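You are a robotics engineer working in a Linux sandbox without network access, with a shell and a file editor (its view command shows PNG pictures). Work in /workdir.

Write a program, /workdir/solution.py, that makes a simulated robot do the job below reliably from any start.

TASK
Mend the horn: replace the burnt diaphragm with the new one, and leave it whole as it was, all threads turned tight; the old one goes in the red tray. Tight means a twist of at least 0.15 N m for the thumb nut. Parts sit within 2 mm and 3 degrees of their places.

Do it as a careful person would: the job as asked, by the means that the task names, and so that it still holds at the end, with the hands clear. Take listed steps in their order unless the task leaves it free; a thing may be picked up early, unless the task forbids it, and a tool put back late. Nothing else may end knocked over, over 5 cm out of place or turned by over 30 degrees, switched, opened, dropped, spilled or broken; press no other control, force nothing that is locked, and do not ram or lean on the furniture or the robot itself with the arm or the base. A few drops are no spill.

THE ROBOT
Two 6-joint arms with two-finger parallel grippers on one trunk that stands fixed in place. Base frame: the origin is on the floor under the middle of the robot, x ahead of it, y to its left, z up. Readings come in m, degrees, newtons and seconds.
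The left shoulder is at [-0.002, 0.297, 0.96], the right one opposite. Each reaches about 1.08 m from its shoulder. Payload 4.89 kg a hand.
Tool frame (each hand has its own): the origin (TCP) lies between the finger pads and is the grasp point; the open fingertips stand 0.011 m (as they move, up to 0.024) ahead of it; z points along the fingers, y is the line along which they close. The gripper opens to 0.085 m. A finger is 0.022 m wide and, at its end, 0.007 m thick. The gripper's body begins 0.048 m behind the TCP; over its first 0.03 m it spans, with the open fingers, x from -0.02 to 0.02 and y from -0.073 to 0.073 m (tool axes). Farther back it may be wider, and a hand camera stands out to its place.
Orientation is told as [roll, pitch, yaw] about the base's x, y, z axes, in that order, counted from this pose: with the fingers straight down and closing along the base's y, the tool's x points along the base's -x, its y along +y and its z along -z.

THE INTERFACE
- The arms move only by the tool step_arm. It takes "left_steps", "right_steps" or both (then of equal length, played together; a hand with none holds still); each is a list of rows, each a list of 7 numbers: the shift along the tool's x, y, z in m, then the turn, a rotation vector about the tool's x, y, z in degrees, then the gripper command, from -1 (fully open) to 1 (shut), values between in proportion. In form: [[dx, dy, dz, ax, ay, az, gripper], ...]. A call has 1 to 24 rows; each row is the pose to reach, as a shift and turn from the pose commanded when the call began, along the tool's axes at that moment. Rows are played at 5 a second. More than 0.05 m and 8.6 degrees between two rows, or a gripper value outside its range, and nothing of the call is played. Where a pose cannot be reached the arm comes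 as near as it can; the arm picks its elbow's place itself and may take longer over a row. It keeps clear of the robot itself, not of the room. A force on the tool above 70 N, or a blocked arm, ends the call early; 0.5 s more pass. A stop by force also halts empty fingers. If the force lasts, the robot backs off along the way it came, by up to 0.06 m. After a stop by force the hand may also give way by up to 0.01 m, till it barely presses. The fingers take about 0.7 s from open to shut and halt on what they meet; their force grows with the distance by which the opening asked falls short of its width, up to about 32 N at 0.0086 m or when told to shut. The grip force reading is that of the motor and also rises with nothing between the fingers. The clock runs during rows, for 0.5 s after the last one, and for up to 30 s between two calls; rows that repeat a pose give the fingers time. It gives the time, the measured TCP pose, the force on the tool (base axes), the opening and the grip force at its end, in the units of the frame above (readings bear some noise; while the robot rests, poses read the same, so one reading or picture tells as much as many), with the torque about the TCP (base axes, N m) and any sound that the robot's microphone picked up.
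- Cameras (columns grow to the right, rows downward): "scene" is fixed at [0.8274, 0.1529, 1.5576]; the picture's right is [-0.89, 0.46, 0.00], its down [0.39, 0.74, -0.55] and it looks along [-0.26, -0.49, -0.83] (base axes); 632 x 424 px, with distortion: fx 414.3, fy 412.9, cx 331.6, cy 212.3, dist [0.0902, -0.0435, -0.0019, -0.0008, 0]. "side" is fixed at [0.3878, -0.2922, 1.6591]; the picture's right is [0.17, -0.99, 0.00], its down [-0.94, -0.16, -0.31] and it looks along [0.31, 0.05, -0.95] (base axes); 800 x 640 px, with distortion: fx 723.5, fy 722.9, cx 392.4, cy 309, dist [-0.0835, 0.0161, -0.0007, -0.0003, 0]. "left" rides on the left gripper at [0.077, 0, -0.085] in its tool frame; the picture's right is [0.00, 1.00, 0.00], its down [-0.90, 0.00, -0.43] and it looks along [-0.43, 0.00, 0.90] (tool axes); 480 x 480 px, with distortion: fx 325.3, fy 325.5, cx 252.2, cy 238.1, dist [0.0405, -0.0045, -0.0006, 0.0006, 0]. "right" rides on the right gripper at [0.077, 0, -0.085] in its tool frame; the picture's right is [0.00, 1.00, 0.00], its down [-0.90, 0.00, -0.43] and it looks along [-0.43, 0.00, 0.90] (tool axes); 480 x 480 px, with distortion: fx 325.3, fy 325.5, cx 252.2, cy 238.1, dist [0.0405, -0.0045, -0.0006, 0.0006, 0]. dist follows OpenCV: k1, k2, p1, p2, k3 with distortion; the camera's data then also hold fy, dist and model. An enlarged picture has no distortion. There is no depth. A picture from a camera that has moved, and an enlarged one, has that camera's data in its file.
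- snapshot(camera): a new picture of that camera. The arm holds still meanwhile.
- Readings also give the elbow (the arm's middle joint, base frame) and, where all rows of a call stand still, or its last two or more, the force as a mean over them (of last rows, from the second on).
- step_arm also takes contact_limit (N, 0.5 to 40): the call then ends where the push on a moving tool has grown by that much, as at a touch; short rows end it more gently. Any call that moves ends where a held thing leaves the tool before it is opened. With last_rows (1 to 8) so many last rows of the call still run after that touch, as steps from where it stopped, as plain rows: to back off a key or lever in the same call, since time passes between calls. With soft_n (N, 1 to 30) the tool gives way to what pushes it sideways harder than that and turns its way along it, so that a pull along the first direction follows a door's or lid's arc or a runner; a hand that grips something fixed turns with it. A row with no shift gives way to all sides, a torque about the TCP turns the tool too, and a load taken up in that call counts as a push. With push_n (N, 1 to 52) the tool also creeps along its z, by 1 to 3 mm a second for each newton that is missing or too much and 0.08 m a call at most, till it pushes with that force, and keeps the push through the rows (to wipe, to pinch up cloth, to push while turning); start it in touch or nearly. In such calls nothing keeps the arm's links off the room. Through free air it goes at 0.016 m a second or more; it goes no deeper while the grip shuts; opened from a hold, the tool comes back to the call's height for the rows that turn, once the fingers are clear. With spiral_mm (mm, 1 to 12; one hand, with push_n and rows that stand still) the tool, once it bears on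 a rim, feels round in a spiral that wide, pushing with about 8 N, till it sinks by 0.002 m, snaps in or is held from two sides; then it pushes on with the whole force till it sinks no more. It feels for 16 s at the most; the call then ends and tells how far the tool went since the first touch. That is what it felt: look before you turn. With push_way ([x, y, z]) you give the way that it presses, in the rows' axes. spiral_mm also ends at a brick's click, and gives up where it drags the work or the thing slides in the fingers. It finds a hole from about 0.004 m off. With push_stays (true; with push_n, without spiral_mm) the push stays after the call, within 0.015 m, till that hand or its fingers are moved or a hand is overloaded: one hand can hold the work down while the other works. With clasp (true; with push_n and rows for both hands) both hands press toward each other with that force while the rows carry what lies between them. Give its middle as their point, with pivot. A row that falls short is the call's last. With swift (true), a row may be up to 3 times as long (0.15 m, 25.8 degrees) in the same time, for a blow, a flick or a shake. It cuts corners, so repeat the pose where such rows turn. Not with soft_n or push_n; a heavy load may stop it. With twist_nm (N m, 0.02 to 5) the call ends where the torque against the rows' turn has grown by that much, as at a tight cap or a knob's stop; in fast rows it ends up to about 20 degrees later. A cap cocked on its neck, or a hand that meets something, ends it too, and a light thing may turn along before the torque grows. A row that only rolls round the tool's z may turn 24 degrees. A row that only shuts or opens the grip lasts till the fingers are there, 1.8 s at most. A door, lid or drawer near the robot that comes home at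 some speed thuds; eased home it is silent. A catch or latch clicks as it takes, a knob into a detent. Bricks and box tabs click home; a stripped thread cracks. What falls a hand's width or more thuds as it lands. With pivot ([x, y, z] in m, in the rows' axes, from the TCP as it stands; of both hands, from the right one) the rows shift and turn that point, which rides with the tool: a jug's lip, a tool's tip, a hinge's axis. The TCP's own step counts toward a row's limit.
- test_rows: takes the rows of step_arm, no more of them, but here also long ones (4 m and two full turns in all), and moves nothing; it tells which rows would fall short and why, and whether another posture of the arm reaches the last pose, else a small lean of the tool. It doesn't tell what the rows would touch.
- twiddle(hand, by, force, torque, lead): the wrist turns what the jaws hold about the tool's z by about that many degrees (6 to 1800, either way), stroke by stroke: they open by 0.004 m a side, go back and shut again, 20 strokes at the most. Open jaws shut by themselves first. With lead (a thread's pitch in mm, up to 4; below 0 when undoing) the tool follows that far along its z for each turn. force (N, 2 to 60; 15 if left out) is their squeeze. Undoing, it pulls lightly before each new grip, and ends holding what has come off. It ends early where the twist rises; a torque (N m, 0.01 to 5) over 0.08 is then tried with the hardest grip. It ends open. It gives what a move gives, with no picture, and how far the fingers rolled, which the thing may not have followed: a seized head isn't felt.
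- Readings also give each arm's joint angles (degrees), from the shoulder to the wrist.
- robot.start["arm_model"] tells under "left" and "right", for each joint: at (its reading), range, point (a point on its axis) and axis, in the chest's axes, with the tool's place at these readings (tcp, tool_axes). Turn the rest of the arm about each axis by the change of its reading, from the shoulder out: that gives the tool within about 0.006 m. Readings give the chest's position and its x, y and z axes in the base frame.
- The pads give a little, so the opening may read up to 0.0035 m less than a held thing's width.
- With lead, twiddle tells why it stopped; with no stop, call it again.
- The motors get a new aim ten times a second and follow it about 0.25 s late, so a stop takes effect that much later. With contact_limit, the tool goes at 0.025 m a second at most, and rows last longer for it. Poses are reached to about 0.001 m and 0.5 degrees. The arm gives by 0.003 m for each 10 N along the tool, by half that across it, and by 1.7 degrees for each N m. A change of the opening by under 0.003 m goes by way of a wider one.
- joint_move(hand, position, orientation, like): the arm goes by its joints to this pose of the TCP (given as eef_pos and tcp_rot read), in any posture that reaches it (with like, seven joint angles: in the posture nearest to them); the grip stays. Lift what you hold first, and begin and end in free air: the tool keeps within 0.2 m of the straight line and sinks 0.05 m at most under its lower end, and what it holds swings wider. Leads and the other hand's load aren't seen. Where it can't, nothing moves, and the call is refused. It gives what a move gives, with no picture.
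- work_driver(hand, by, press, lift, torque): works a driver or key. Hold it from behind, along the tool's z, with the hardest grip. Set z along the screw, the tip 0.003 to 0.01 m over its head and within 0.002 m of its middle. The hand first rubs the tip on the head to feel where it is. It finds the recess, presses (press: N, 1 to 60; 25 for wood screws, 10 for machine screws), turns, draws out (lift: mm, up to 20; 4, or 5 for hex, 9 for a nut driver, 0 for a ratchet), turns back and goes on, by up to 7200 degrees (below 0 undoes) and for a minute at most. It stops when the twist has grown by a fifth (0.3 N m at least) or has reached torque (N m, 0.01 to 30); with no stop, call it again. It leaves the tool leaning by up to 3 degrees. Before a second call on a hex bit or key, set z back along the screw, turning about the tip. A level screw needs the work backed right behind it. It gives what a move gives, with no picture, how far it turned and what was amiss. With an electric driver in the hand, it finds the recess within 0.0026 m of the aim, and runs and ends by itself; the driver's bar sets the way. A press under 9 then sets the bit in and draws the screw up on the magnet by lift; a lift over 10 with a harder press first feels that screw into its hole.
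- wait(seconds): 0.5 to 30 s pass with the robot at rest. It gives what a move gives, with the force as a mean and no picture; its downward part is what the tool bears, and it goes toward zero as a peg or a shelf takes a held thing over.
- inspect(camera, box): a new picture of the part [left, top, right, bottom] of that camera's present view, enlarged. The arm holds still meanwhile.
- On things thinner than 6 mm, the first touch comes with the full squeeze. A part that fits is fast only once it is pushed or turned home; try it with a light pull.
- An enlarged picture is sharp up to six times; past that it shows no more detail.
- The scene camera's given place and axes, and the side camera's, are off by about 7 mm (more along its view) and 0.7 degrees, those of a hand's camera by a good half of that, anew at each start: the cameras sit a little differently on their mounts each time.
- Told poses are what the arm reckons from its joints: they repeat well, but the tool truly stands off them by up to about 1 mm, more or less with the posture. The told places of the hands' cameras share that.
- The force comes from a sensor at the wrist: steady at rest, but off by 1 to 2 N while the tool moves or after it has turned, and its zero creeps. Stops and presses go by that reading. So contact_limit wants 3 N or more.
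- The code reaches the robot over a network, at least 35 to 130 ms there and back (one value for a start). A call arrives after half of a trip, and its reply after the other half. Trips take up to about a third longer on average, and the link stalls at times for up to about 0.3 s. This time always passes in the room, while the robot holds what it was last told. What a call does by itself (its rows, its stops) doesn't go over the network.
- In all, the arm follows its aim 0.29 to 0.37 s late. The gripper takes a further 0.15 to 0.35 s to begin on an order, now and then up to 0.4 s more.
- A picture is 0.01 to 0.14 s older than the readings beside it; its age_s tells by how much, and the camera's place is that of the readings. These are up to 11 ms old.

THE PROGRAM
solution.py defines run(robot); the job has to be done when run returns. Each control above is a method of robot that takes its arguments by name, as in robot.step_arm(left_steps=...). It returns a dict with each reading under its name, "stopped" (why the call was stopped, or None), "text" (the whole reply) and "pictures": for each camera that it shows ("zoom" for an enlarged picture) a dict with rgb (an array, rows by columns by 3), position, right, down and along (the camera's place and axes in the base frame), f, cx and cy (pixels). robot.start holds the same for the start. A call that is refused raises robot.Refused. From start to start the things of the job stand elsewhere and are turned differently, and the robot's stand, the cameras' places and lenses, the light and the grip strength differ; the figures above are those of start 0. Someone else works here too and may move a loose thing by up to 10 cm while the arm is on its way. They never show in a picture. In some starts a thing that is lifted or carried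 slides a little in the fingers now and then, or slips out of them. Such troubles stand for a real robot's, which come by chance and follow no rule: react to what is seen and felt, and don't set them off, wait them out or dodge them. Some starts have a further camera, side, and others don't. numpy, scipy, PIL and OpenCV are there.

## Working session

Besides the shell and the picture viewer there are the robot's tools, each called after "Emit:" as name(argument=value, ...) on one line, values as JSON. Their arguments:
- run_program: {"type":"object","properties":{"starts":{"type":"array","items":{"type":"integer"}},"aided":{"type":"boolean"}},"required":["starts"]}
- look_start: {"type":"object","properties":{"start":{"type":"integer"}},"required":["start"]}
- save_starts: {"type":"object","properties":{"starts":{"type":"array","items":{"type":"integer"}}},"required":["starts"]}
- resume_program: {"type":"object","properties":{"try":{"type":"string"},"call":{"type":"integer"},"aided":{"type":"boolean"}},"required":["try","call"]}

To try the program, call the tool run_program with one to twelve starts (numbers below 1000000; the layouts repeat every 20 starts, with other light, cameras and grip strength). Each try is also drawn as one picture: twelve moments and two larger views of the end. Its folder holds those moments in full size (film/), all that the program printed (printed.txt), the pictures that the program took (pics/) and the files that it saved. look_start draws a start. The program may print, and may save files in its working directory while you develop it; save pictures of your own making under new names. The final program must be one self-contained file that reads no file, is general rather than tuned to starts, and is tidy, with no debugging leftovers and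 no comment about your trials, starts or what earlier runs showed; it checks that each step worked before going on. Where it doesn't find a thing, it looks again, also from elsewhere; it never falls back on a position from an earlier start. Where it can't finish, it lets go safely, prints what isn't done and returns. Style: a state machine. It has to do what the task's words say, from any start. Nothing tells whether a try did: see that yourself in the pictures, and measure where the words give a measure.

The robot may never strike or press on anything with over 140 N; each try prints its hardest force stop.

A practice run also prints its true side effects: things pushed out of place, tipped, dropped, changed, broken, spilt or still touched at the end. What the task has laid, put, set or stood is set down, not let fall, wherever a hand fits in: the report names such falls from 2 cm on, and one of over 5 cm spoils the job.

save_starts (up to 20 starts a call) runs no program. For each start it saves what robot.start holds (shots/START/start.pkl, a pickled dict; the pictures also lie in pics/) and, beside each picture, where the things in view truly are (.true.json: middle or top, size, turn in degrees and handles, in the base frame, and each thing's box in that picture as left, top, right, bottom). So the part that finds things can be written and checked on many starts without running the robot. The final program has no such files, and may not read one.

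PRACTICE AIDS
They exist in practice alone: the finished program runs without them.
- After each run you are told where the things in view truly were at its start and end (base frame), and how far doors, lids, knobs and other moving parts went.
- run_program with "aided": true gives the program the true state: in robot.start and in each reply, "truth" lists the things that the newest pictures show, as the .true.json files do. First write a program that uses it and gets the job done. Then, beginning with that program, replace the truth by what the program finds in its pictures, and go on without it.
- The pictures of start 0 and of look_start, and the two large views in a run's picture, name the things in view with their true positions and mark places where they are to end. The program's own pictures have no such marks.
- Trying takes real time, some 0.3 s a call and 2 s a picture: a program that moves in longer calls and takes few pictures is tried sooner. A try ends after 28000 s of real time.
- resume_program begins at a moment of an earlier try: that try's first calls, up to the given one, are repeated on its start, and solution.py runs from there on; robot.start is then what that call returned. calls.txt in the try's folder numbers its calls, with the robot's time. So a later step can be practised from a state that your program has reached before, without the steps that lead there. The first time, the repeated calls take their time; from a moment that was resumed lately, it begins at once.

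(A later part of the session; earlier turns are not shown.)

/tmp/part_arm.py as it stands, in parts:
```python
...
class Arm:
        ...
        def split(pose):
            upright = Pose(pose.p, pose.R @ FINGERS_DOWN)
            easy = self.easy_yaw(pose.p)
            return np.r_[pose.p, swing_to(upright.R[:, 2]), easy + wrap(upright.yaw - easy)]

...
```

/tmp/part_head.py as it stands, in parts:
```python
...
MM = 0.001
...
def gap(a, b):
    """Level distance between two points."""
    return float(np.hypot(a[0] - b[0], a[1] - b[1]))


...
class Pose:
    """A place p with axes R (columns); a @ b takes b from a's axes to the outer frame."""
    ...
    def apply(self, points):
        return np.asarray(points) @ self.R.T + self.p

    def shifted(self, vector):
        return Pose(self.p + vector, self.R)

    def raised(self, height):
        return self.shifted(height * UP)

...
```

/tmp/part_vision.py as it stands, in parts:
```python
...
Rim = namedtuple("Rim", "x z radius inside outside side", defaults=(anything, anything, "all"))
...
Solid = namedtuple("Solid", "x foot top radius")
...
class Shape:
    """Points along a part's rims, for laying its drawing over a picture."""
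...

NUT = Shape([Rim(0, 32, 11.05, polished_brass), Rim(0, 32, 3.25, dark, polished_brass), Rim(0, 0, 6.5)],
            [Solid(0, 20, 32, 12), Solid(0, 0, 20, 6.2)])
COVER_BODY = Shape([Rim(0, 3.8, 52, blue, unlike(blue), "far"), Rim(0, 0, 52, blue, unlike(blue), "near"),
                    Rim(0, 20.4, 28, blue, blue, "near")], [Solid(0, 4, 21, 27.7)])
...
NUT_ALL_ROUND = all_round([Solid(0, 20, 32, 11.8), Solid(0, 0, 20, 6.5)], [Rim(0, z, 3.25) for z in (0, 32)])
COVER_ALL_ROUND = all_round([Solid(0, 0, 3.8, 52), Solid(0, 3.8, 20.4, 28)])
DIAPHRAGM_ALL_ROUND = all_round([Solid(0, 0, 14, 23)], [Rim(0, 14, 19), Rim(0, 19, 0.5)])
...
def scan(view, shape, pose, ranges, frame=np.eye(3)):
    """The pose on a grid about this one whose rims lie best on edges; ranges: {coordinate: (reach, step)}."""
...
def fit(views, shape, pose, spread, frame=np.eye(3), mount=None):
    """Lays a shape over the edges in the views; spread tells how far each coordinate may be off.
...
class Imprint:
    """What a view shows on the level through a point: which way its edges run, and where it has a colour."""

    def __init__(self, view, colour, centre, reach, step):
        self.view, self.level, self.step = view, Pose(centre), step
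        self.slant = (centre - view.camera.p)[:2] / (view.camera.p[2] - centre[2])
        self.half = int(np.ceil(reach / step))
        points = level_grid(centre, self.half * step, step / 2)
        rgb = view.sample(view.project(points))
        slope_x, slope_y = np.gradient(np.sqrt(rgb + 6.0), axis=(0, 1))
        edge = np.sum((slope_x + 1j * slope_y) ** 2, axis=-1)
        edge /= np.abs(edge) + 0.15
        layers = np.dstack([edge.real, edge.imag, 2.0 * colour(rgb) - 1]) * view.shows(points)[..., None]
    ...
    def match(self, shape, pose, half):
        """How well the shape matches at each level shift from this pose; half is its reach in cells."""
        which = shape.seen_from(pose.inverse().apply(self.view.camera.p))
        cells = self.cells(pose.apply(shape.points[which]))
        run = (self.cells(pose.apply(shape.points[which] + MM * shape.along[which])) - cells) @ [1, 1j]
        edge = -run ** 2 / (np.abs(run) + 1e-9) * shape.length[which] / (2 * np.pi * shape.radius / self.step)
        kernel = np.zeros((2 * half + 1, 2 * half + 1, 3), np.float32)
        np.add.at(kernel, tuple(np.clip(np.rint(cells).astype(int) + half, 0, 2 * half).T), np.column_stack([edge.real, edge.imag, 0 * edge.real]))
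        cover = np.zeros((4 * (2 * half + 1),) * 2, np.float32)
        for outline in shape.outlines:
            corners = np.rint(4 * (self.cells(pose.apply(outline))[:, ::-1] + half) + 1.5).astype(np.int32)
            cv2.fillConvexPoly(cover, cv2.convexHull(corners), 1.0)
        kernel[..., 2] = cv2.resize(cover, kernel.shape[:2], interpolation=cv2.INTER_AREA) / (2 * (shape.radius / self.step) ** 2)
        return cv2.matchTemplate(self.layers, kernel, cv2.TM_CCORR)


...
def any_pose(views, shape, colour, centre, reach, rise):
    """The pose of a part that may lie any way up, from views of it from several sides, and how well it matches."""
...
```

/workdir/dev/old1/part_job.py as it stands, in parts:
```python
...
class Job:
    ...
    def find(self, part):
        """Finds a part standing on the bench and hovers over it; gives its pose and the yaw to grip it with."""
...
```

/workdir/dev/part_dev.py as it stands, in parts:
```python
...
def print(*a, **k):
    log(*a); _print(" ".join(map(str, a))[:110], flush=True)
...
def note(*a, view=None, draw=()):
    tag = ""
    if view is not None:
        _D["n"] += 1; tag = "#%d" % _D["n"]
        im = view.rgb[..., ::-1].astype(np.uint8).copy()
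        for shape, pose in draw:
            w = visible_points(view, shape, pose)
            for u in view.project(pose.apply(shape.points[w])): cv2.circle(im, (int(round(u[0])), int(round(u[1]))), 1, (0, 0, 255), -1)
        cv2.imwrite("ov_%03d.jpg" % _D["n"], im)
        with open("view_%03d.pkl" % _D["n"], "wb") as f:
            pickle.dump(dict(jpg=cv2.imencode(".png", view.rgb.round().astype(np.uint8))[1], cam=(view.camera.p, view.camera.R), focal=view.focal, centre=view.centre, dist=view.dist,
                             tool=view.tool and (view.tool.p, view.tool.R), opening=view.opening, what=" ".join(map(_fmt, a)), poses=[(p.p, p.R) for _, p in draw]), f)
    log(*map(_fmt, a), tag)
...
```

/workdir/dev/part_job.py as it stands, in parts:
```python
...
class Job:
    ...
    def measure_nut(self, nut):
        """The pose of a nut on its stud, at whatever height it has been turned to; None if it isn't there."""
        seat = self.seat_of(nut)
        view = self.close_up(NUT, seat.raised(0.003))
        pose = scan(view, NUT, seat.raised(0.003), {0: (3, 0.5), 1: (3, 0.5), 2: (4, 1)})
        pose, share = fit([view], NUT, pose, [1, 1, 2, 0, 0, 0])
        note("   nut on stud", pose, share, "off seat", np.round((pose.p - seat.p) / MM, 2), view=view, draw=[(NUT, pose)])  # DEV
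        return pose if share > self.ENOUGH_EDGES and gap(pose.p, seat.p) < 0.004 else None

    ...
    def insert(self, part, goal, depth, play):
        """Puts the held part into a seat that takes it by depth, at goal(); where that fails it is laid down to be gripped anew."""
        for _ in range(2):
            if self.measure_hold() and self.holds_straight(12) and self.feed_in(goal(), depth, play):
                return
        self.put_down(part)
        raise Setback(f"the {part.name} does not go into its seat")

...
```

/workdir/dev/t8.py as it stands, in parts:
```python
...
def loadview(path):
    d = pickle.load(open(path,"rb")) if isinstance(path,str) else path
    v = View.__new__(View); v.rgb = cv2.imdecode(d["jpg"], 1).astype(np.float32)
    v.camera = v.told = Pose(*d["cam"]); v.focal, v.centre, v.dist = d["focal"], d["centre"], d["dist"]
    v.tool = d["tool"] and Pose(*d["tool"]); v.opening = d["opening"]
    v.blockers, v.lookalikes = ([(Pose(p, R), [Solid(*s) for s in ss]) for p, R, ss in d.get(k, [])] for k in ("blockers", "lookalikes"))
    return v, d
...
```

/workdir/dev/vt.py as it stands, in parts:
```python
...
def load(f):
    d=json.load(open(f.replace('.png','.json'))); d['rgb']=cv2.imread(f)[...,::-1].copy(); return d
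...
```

View /workdir/pics/m.png

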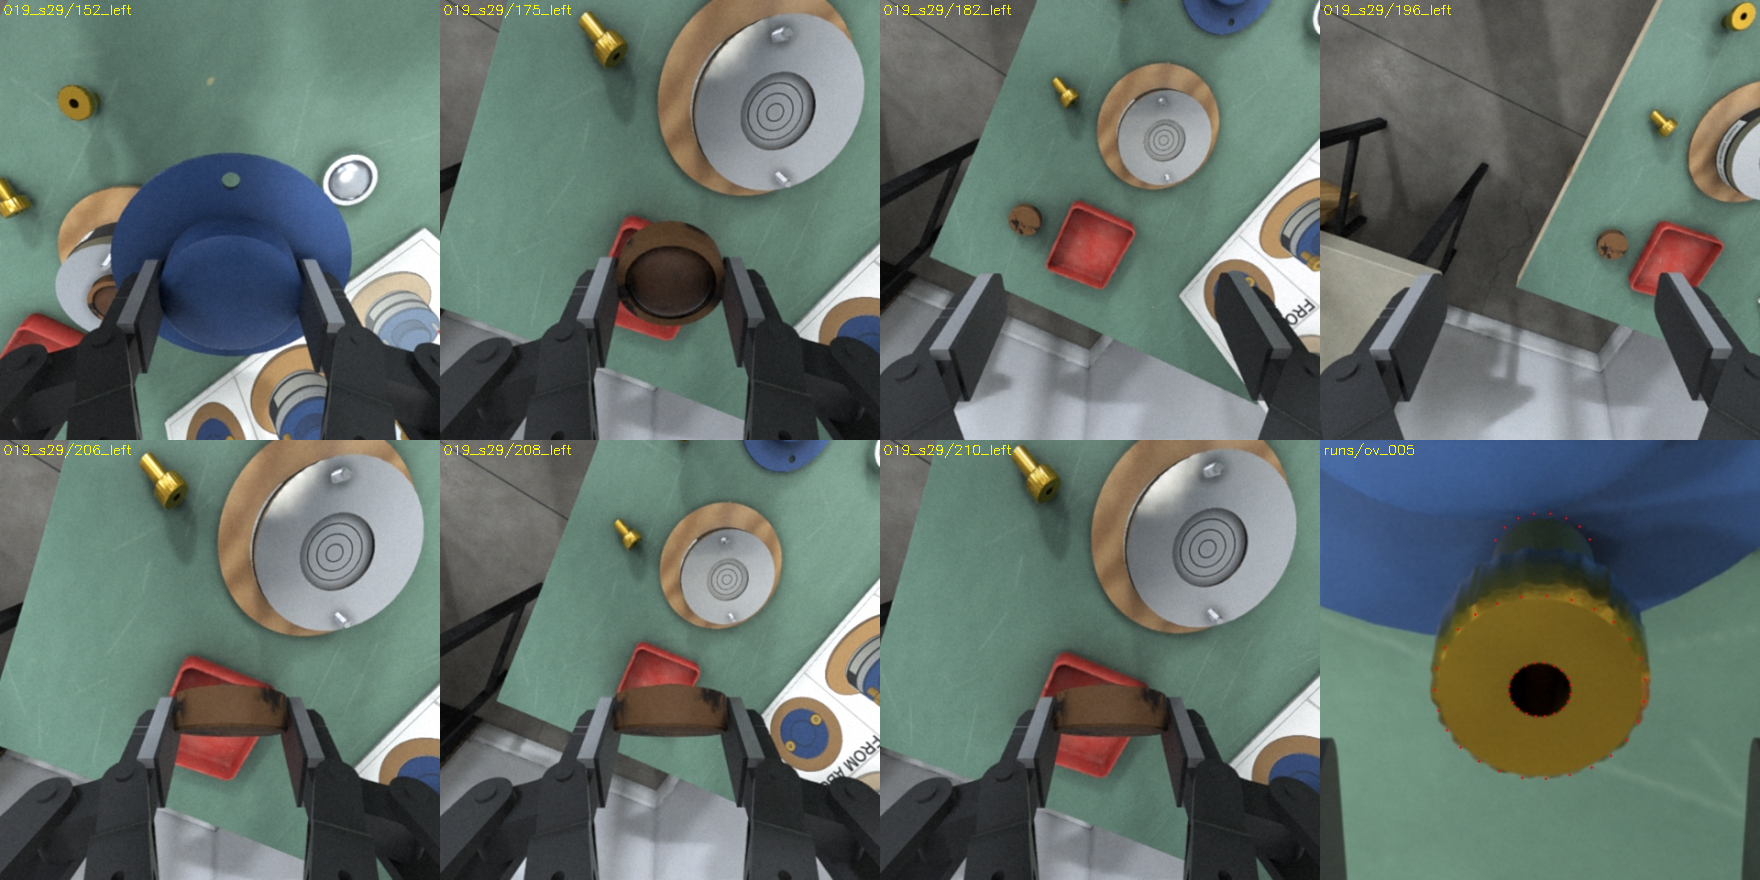

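```bash
cd /workdir; cat > dev/t9.py <<'EOF'
# nut height from single views: model variants
import sys; sys.path.insert(0,'dev')
from t8 import *
S=[Solid(0, 20, 32, 11.4), Solid(0, 0, 20, 6.2)]
base=[Rim(0, 32, 11.05, polished_brass), Rim(0, 32, 3.25, dark, polished_brass), Rim(0, 0, 6.5)]
def fl(r, zs): return [Rim(0, z, r, side="flank") for z in zs]
M={"old":NUT,
   "head flank":Shape(base+fl(11.9,range(21,32,2)),S),
   "both flanks":Shape(base+fl(11.9,range(21,32,2))+fl(6.5,range(1,12,2)),S),
   "foot ring":Shape(base+[Rim(0,20.5,11.9,side="near")],S),
   "all":Shape(base+[Rim(0,20.5,11.9,side="near")]+fl(11.9,range(21,32,2))+fl(6.5,range(1,12,2)),S)}
res={k:[] for k in M}; tiles=[]
for log in sorted(glob.glob("runs/01[789]_*/log.txt")):
    L=open(log).read().split("\n")
    for i,l in enumerate(L):
        if "nut on stud" in l and "undo" in L[i-1] and (L[i-1][3:5] not in [x[3:5] for x in L[:i-1] if x.startswith("==")]):
            n=int(l.split("#")[-1]); off=np.array(l.split("[")[1].split("]")[0].split(),float)
            v,d=loadview(log.replace("log.txt","view_%03d.pkl"%n)); p=Pose(*d["poses"][0]); seat=p.shifted(-off*MM)
            out=[]
            for k,m in M.items():
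                q=scan(v,m,seat.raised(0.003),{0:(3,0.5),1:(3,0.5),2:(4,1)}); q,s=fit([v],m,q,[1,1,2,0,0,0])
                q0,s0=fit([v],m,scan(v,m,seat,{0:(2,0.4),1:(2,0.4)}),[1,1,0.1,0,0,0])
                res[k].append(((q.p[2]-seat.p[2])/MM,s,s0)); out.append("%5.1f %.2f %.2f"%res[k][-1])
            if abs(res["old"][-1][0])>0.7 or res["old"][-1][1]<0.95: print(log[5:-8],n," | ".join(out))
for k,r in res.items():
    r=np.array(r); print(k,len(r),"mean %.2f sd %.2f max %.2f share mean %.2f min %.2f"%(r[:,0].mean(),r[:,0].std(),abs(r[:,0]).max(),r[:,1].mean(),r[:,1].min()))
EOF
python3 dev/t9.py
```

```text
017_start10 5   0.4 0.95 0.95 |   0.2 0.91 0.90 |   0.3 0.90 0.90 |   0.0 0.91 0.91 |   0.1 0.86 0.89
017_start11 2   0.2 0.93 0.93 |   0.7 0.97 0.95 |   0.7 0.97 0.95 |  -0.3 0.93 0.93 |   0.1 0.93 0.94
017_start11 5   0.8 0.95 0.96 |   0.5 0.95 0.96 |   0.6 0.95 0.98 |  -0.0 0.90 0.90 |   0.3 0.92 0.92
018_start12 2   0.4 0.93 0.95 |   0.8 0.95 0.91 |   0.8 0.93 0.89 |   0.2 0.93 0.93 |   0.7 0.91 0.90
018_start17 5   0.8 0.96 0.96 |   1.0 0.95 0.91 |   1.0 0.95 0.91 |   0.5 0.93 0.96 |   0.4 0.89 0.92
018_start18 2   1.3 0.98 0.95 |   1.3 0.96 0.95 |   1.3 0.96 0.95 |   0.7 0.87 0.93 |   0.7 0.91 0.92
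018_start19 2   0.1 0.91 0.93 |   0.0 0.91 0.94 |   0.1 0.90 0.92 |  -0.3 0.87 0.89 |  -0.1 0.90 0.89
018_start8 2   0.7 0.95 0.95 |   1.0 0.97 0.91 |   1.0 0.96 0.91 |   0.1 0.93 0.94 |   0.4 0.90 0.91
019_start21 2   0.2 0.95 0.95 |   0.4 0.92 0.91 |   0.4 0.92 0.91 |   0.2 0.89 0.90 |   0.3 0.88 0.89
019_start21 7   0.8 1.00 0.96 |   0.9 0.99 0.99 |   1.2 0.99 0.95 |   0.5 0.97 0.97 |   0.9 0.95 0.95
019_start25 2   0.8 0.95 0.95 |   0.6 0.96 0.92 |   0.6 0.96 0.92 |   0.4 0.91 0.90 |   0.4 0.90 0.92
019_start27 2   0.6 0.95 0.95 |   0.4 0.96 0.96 |   0.4 0.96 0.96 |   0.6 0.88 0.93 |   0.3 0.92 0.95
019_start34 5   4.6 0.82 0.91 |   1.3 0.95 0.94 |   1.3 0.95 0.93 |   0.5 0.91 0.91 |   0.9 0.91 0.93
019_start35 2   1.4 0.98 0.93 |   1.4 0.94 0.91 |   1.4 0.94 0.90 |   1.3 0.91 0.90 |   0.8 0.91 0.88
old 43 mean 0.51 sd 0.70 max 4.56 share mean 0.97 min 0.82
head flank 43 mean 0.58 sd 0.35 max 1.36 share mean 0.96 min 0.89
both flanks 43 mean 0.59 sd 0.36 max 1.37 share mean 0.95 min 0.88
foot ring 43 mean 0.11 sd 0.32 max 1.30 share mean 0.93 min 0.87
all 43 mean 0.32 sd 0.29 max 0.91 share mean 0.92 min 0.86
```

```bash
cd /workdir; python3 - <<'EOF'
p='dev/part_head.py'; s=open(p).read()
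print('NUT = Shape' in s)
for p in ('dev/part_head.py','dev/part_vision.py'):
    s=open(p).read()
    old=s[s.find("NUT = Shape("):s.find("COVER_BODY = Shape")]
    if old:
        s=s.replace(old,'''NUT = Shape([Rim(0, 32, 11.05, polished_brass), Rim(0, 32, 3.25, dark, polished_brass), Rim(0, 20.5, 11.9, side="near"), Rim(0, 0, 6.5)]
            + [Rim(0, z, 11.9, side="flank") for z in range(21, 32, 2)] + [Rim(0, z, 6.5, side="flank") for z in range(1, 12, 2)],
            [Solid(0, 20, 32, 11.4), Solid(0, 0, 20, 6.2)])
''')
    s=s.replace('''        return cv2.matchTemplate(self.layers, kernel, cv2.TM_CCORR)''','''        return cv2.matchTemplate(self.layers, kernel, cv2.TM_CCORR) - self.EDGE_COST * float(np.abs(edge).sum())''')
    s=s.replace('''which way its edges run, and where it has a colour."""
''','''which way its edges run, and where it has a colour."""

    EDGE_COST = 0.25
''')
    open(p,'w').write(s)
EOF
cat > dev/t10.py <<'EOF'
# any_pose regression against truth
import sys; sys.path.insert(0,'dev')
from t8 import *
from multiprocessing import Pool
cv2.setNumThreads(1)
K={"thumb":(NUT_ALL_ROUND,polished_brass),"back":(COVER_ALL_ROUND,blue),"burnt":(DIAPHRAGM_ALL_ROUND,burnt),"new":(DIAPHRAGM_ALL_ROUND,steel)}
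costs=[float(a) for a in sys.argv[2:]] or [Imprint.EDGE_COST]
def one(f):
    d=pickle.load(open(f,"rb")); views=[loadview(v)[0] for v in d["views"]]; shape,col=K[d["part"].split()[0]]
    tr=min(d.get("truth") or [([9,9,9],0,0)],key=lambda t:gap(t[0],d["centre"]))
    if d["part"].startswith("thumb") and len(d.get("truth") or [])>1 and d["reach"]>0.05:
        tr=min(d["truth"],key=lambda t:np.linalg.norm(np.array(t[0])-Pose(*d["pose"]).apply(shape.middle)))
    there=gap(tr[0],d["centre"])<d["reach"]*1.42
    out=[]
    for c in costs:
        Imprint.EDGE_COST=c; t=time.process_time()
        pose,m=any_pose(views,shape,col,d["centre"],d["reach"],0.024)
        e=(pose.apply(shape.middle)-tr[0])/MM
        out.append("%5.2f xy%4.1f z%5.1f t%4.0f"%(m,min(99,np.hypot(*e[:2])),e[2],pose.tilt-tr[1]) if there else "%5.2f"%m+" "*19)
    return (d["part"].split()[0],not there,"%s %s t%3d | "%(f[5:-4].replace("start","").replace("/loc",""), "T" if there else "-",tr[1])+" | ".join(out)+" %.1fs"%(time.process_time()-t))
with Pool(8) as p:
    for r in sorted(p.map(one,sorted(glob.glob(sys.argv[1])))): print(r[0][:4],r[2])
EOF
nproc; time python3 dev/t10.py "runs/019_*/loc_*.pkl" 0 0.15 0.3
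```

```text
False
2
Still running in the background as job /tmp/bash_jobs.1000/a1d52622fa35 (pid 5297).
```

```bash
cat /tmp/bash_jobs.1000/a1d52622fa35/stdout /tmp/bash_jobs.1000/a1d52622fa35/stderr
```

```text
False
2
back 019_20_010 T t  0 |  2.17 xy 0.4 z -1.7 t   0 |  1.82 xy 0.4 z -1.7 t   0 |  1.47 xy 0.4 z -1.7 t   0 7.8s
back 019_20_012 T t  0 |  2.22 xy 0.0 z -1.4 t   0 |  1.89 xy 0.6 z-19.0 t 178 |  1.67 xy 0.6 z-19.0 t 178 5.9s
back 019_21_023 T t  6 |  2.47 xy 1.6 z -1.6 t   0 |  2.12 xy 1.6 z -1.6 t   0 |  1.77 xy 1.6 z -1.6 t   0 5.7s
back 019_21_025 T t  6 |  2.46 xy 1.5 z -0.6 t   0 |  2.11 xy 1.5 z -0.6 t   0 |  1.79 xy 1.2 z-17.9 t 169 5.7s
back 019_22_008 T t  0 |  2.41 xy 0.5 z -1.5 t   1 |  2.09 xy 0.7 z-17.0 t 180 |  1.86 xy 0.7 z-17.0 t 180 6.0s
back 019_23_008 T t  0 |  2.58 xy 0.8 z  0.5 t   0 |  2.23 xy 0.8 z  0.5 t   0 |  1.93 xy 0.8 z-16.0 t 180 6.3s
back 019_23_018 T t  0 |  2.44 xy 0.6 z -1.8 t   1 |  2.16 xy 1.2 z-17.0 t 180 |  1.93 xy 1.2 z-17.0 t 180 6.4s
back 019_24_014 T t  0 |  2.58 xy 0.8 z -0.3 t   0 |  2.23 xy 0.8 z -0.3 t   0 |  1.89 xy 0.8 z -0.3 t   0 6.6s
back 019_25_019 T t  0 |  2.47 xy 1.4 z -2.0 t   1 |  2.13 xy 1.4 z -2.0 t   1 |  1.81 xy 1.4 z-18.2 t 180 6.7s
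back 019_34_010 T t  0 |  2.37 xy 0.5 z -2.6 t   0 |  2.02 xy 0.5 z -2.6 t   0 |  1.67 xy 0.5 z -2.6 t   0 7.5s
back 019_21_022 - t  6 |  0.80                    |  0.49                    |  0.20                    8.8s
burn 019_20_014 T t  0 |  2.06 xy 0.8 z -0.0 t   4 |  1.72 xy 0.6 z -0.0 t   0 |  1.34 xy 1.3 z -0.5 t   6 3.7s
burn 019_20_016 T t  0 |  2.14 xy 0.9 z  0.4 t   0 |  1.79 xy 0.9 z  0.4 t   0 |  1.44 xy 0.9 z  0.4 t   0 3.9s
burn 019_22_010 T t  0 |  1.73 xy 0.6 z  0.9 t   0 |  1.38 xy 0.6 z  0.9 t   0 |  1.04 xy 0.6 z  0.9 t   0 4.3s
burn 019_27_020 T t174 |  2.23 xy 1.9 z -2.2 t   0 |  1.99 xy 1.9 z -2.2 t  -1 |  1.75 xy 1.9 z -2.2 t  -1 4.4s
burn 019_27_021 T t  0 |  2.69 xy 2.3 z -0.2 t   0 |  2.34 xy 2.3 z -0.2 t   0 |  1.99 xy 2.3 z -0.2 t   0 4.7s
burn 019_27_023 T t  0 |  2.77 xy 2.7 z -0.2 t   2 |  2.42 xy 2.7 z -0.2 t   2 |  2.08 xy 2.7 z -0.2 t   2 4.2s
burn 019_29_014 T t180 |  1.67 xy 0.4 z -1.3 t   0 |  1.44 xy 0.4 z -1.3 t   0 |  1.20 xy 0.4 z -1.3 t   0 4.7s
burn 019_27_025 - t180 |  0.56                    |  0.30                    |  0.07                    4.5s
burn 019_27_026 - t180 |  0.49                    |  0.24                    |  0.04                    4.2s
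burn 019_27_027 - t  0 |  0.64                    |  0.30                    | -0.05                    4.4s
burn 019_27_028 - t  0 |  0.49                    |  0.24                    | -0.05                    4.2s
burn 019_27_029 - t  0 |  0.38                    |  0.10                    | -0.16                    4.0s
burn 019_27_030 - t  0 |  0.25                    |  0.02                    | -0.14                    4.2s
burn 019_27_031 - t180 |  0.58                    |  0.33                    |  0.11                    4.4s
burn 019_27_032 - t180 |  1.10                    |  0.85                    |  0.62                    4.5s
burn 019_27_033 - t180 |  1.09                    |  0.87                    |  0.64                    4.2s
burn 019_29_013 - t180 |  0.18                    | -0.11                    | -0.33                    4.9s
burn 019_29_015 - t 90 |  0.15                    | -0.04                    | -0.24                    4.0s
burn 019_29_016 - t 90 |  0.25                    | -0.01                    | -0.34                    5.1s
burn 019_29_017 - t 90 |  0.40                    |  0.13                    | -0.12                    4.6s
burn 019_29_018 - t 90 |  0.33                    |  0.05                    | -0.31                    4.3s
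burn 019_29_019 - t 90 |  1.36                    |  1.09                    |  0.86                    5.4s
new 019_22_016 T t  0 |  2.47 xy 1.5 z  0.9 t   0 |  2.12 xy 1.5 z  0.9 t   0 |  1.76 xy 1.5 z  0.9 t   0 3.9s
new 019_22_022 T t180 |  2.10 xy 1.1 z  5.0 t-180 |  1.80 xy 1.1 z  0.9 t  -4 |  1.57 xy 1.1 z -0.1 t  -2 4.0s
new 019_22_025 T t180 |  2.56 xy 0.5 z -1.9 t  -2 |  2.33 xy 0.5 z -1.9 t  -2 |  2.12 xy 0.3 z -1.4 t   0 6.3s
new 019_22_026 T t180 |  2.56 xy 0.3 z -0.9 t  -2 |  2.32 xy 0.3 z -0.9 t  -2 |  2.08 xy 0.2 z  0.1 t  -2 5.4s
new 019_22_027 T t180 |  2.57 xy 0.3 z -1.4 t  -2 |  2.34 xy 0.3 z -1.4 t  -2 |  2.09 xy 0.3 z -1.4 t  -2 4.8s
new 019_22_021 - t180 |  2.00                    | -0.22                    | -0.45                    4.4s
thum 019_20_003 T t 75 |  1.15 xy 0.1 z -1.1 t   5 |  0.96 xy 0.1 z -1.1 t   5 |  0.76 xy 0.7 z -1.1 t   0 5.3s
thum 019_20_004 T t 75 |  1.23 xy 0.2 z -0.9 t   5 |  1.04 xy 0.2 z -0.9 t   5 |  0.84 xy 0.2 z -0.9 t   5 5.4s
thum 019_20_030 T t 90 |  1.12 xy 1.2 z -0.6 t   4 |  0.90 xy 2.0 z  0.4 t  -1 |  0.67 xy 2.1 z  0.6 t  -1 5.5s
thum 019_21_003 T t  0 |  1.12 xy 1.5 z -0.6 t   2 |  0.90 xy 1.5 z -0.6 t   0 |  0.69 xy 1.5 z -0.6 t   0 7.0s
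thum 019_21_036 T t  0 |  0.06 xy 3.2 z -1.7 t   6 | -0.15 xy 3.2 z -2.5 t   4 | -0.35 xy 2.6 z -4.5 t   9 9.1s
thum 019_21_037 T t 75 |  1.16 xy 2.1 z -0.7 t   3 |  0.97 xy 1.6 z -0.7 t  -2 |  0.78 xy 1.6 z -0.7 t  -1 5.7s
thum 019_21_038 T t 75 |  1.13 xy 2.1 z  0.6 t   2 |  0.94 xy 1.6 z -0.4 t  -2 |  0.80 xy 2.0 z  1.3 t   2 5.5s
thum 019_21_039 T t 75 |  1.15 xy 1.6 z -0.4 t  -2 |  0.96 xy 0.5 z -1.7 t  -4 |  0.78 xy 1.4 z -0.7 t  -1 7.0s
thum 019_21_040 T t 75 |  1.18 xy 1.8 z -0.7 t   5 |  0.99 xy 1.8 z -0.7 t   5 |  0.79 xy 1.8 z -0.7 t   5 5.4s
thum 019_21_041 T t 90 |  1.18 xy 2.3 z -1.4 t   1 |  0.97 xy 2.3 z -0.4 t   0 |  0.77 xy 2.3 z -0.4 t   0 5.5s
thum 019_21_043 T t  0 |  1.19 xy 1.1 z  0.8 t   0 |  0.98 xy 1.1 z  0.8 t   0 |  0.78 xy 1.1 z  0.8 t   0 6.4s
thum 019_22_006 T t  0 |  1.28 xy 1.1 z  0.3 t   0 |  1.08 xy 1.1 z  0.3 t   0 |  0.88 xy 1.1 z  0.3 t   0 5.7s
thum 019_23_003 T t  0 |  1.38 xy 0.9 z  0.3 t   2 |  1.18 xy 0.9 z  0.3 t   0 |  0.98 xy 0.9 z  0.3 t   0 7.2s
thum 019_23_025 T t 90 |  1.35 xy 1.2 z -0.7 t   3 |  1.15 xy 1.2 z -0.7 t   3 |  0.96 xy 1.2 z -0.7 t   3 5.9s
thum 019_23_028 T t  0 |  1.38 xy 0.3 z  0.3 t   0 |  1.17 xy 0.3 z  0.3 t   0 |  0.97 xy 0.3 z  0.3 t   0 5.6s
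thum 019_24_003 T t  0 |  1.24 xy 1.3 z -0.1 t   0 |  1.02 xy 1.3 z -0.1 t   0 |  0.80 xy 1.3 z -0.1 t   0 7.8s
thum 019_24_005 T t  0 |  1.24 xy 0.8 z -0.1 t   0 |  1.02 xy 0.8 z -0.1 t   0 |  0.80 xy 0.8 z -0.1 t   0 8.2s
thum 019_24_028 T t  0 |  1.21 xy 1.3 z -0.1 t   3 |  0.99 xy 1.3 z -0.1 t   3 |  0.77 xy 1.3 z -0.1 t   3 8.0s
thum 019_24_030 T t  0 |  1.23 xy 0.8 z  0.9 t   1 |  1.01 xy 0.8 z  0.9 t   1 |  0.80 xy 0.8 z  0.9 t   1 7.6s
thum 019_25_006 T t  0 |  1.36 xy 1.6 z -1.2 t   2 |  1.16 xy 1.6 z -1.2 t   2 |  0.96 xy 1.6 z -1.2 t   2 6.0s
thum 019_27_006 T t  0 |  1.17 xy 1.4 z -0.1 t   0 |  0.96 xy 1.4 z -0.1 t   0 |  0.74 xy 1.4 z -0.1 t   0 7.7s
thum 019_27_008 T t  0 |  1.22 xy 1.7 z -0.1 t   0 |  1.01 xy 1.7 z -0.1 t   0 |  0.80 xy 1.7 z -0.1 t   0 7.3s
thum 019_27_010 T t  0 |  1.20 xy 1.2 z -0.1 t   0 |  0.98 xy 1.2 z -0.1 t   0 |  0.77 xy 1.2 z -0.1 t   0 7.3s
thum 019_27_012 T t  0 |  1.19 xy 1.2 z -0.1 t   0 |  0.98 xy 1.2 z -0.1 t   0 |  0.76 xy 1.2 z -0.1 t   0 7.2s
thum 019_29_003 T t  0 |  1.27 xy 0.5 z -0.7 t   2 |  1.06 xy 0.5 z -0.7 t   2 |  0.84 xy 0.5 z -0.7 t   2 8.1s
thum 019_29_005 T t 75 |  1.31 xy 0.7 z -0.6 t   0 |  1.12 xy 0.7 z -0.6 t   0 |  0.92 xy 0.7 z -0.6 t   0 5.8s
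thum 019_34_034 T t  0 |  1.32 xy 1.5 z -0.3 t   2 |  1.12 xy 1.5 z -0.3 t   2 |  0.91 xy 1.5 z -0.3 t   2 5.8s
thum 019_23_024 - t  0 | -0.30                    | -0.54                    | -0.74                    7.9s

real	9m40.534s
user	18m37.129s
sys	0m21.911s
```

```bash
cd /workdir && ls dev && wc -l dev/part_*.py dev/chaos.py && cat dev/build.sh && cat dev/part_head.py
```

```text
build.sh
chaos.py
colors.py
crop.py
exp1.py
exp2.py
geo.py
lib0.py
mont.py
old1
old2
part_arm.py
part_bench.py
part_dev.py
part_head.py
part_job.py
part_vision.py
state_tmp.txt
t1.py
t10.py
t2.py
t3.py
t4.py
t5.py
t6.py
t7.py
t8.py
t9.py
vt.py
  209 dev/part_arm.py
  149 dev/part_bench.py
  105 dev/part_dev.py
  119 dev/part_head.py
  761 dev/part_job.py
  505 dev/part_vision.py
   23 dev/chaos.py
 1871 total
#!/bin/bash
# build.sh [final | RESUME_STATE_FILE]
cd /workdir
if [ "$1" = final ]; then cat dev/part_{head,vision,arm,bench,job}.py | grep -v '# DEV$' > solution.py
else cat dev/part_{head,vision,arm,bench,job,dev}.py > solution.py
  if [ -n "$1" ]; then echo "RESUME = '$(cat $1)'" >> solution.py; fi
fi
python3 -m py_compile solution.py && wc -l solution.py
"""Mends the horn driver: nuts off, cover off, burnt diaphragm to the tray, new one in, cover on, nuts tight.

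One arm does the work, guided by its own hand camera; the other arm is parked.
Poses are in metres and degrees in the base frame; the parts' drawings are in millimetres.
"""
import functools
import itertools
from collections import Counter, namedtuple

import cv2
import numpy as np
from scipy.optimize import least_squares
from scipy.spatial import cKDTree
from scipy.spatial.transform import Rotation

MM = 0.001
UP = np.array([0.0, 0.0, 1.0])
FINGERS_DOWN = np.diag([-1.0, 1.0, -1.0])


class Setback(Exception):
    """A step did not work and has to be taken up again."""


# ---------------------------------------------------------------- geometry

def turn(vector):
    return Rotation.from_rotvec(np.asarray(vector, float), degrees=True).as_matrix()


def turn_z(angle):
    return turn([0.0, 0.0, angle])


def turn_vector(matrix):
    return Rotation.from_matrix(matrix).as_rotvec(degrees=True)


def wrap(angle, period=360.0):
    return (angle + period / 2) % period - period / 2


def bearing(vector):
    return float(np.degrees(np.arctan2(vector[1], vector[0])))


def heading(angle):
    return turn_z(angle)[:, 0]


def gap(a, b):
    """Level distance between two points."""
    return float(np.hypot(a[0] - b[0], a[1] - b[1]))


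def swing_to(axis):
    """The shortest turn that takes the vertical to this axis."""
    normal = np.cross(UP, axis)
    size = np.linalg.norm(normal)
    return normal / size * np.degrees(np.arctan2(size, axis[2])) if size > 1e-9 else np.array([0.0, 180.0 * (axis[2] < 0), 0.0])


def axes_along(axis):
    """Axes with z along this one and y level."""
    return turn(swing_to(axis)) @ turn_z(bearing(axis))


def directions(spacing, widest=180.0):
    """Directions about this many degrees apart, from straight up to the widest tilt."""
    return np.array([np.sin(np.radians(tilt)) * heading(angle) + np.cos(np.radians(tilt)) * UP
                     for tilt in np.arange(0, widest + 1e-6, spacing)
                     for angle in np.linspace(0, 360, max(1, round(360 / spacing * np.sin(np.radians(tilt)))), endpoint=False)])


class Pose:
    """A place p with axes R (columns); a @ b takes b from a's axes to the outer frame."""

    def __init__(self, p, R=np.eye(3)):
        self.p, self.R = np.array(p, float), np.array(R, float)

    def __matmul__(self, other):
        return Pose(self.p + self.R @ other.p, self.R @ other.R)

    def inverse(self):
        return Pose(-self.R.T @ self.p, self.R.T)

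    def apply(self, points):
        return np.asarray(points) @ self.R.T + self.p

    def shifted(self, vector):
        return Pose(self.p + vector, self.R)

    def raised(self, height):
        return self.shifted(height * UP)

    def backed(self, distance):
        return self.shifted(-distance * self.R[:, 2])

    def turned(self, matrix, pivot):
        return Pose(pivot + matrix @ (self.p - pivot), matrix @ self.R)

    def angle_to(self, other):
        return float(np.linalg.norm(turn_vector(other.R @ self.R.T)))

    @property
    def tilt(self):
        return float(np.degrees(np.arccos(np.clip(self.R[2, 2], -1, 1))))

    @property
    def yaw(self):
        return bearing((turn(swing_to(self.R[:, 2])).T @ self.R)[:, 0])


def fingertip(opening):
    """How far the fingertips stand ahead of the TCP at this opening."""
    link = 0.057
    return 0.011 + link * (np.sqrt(1 - (opening / 2 / link - 0.1) ** 2) - 0.766)
```

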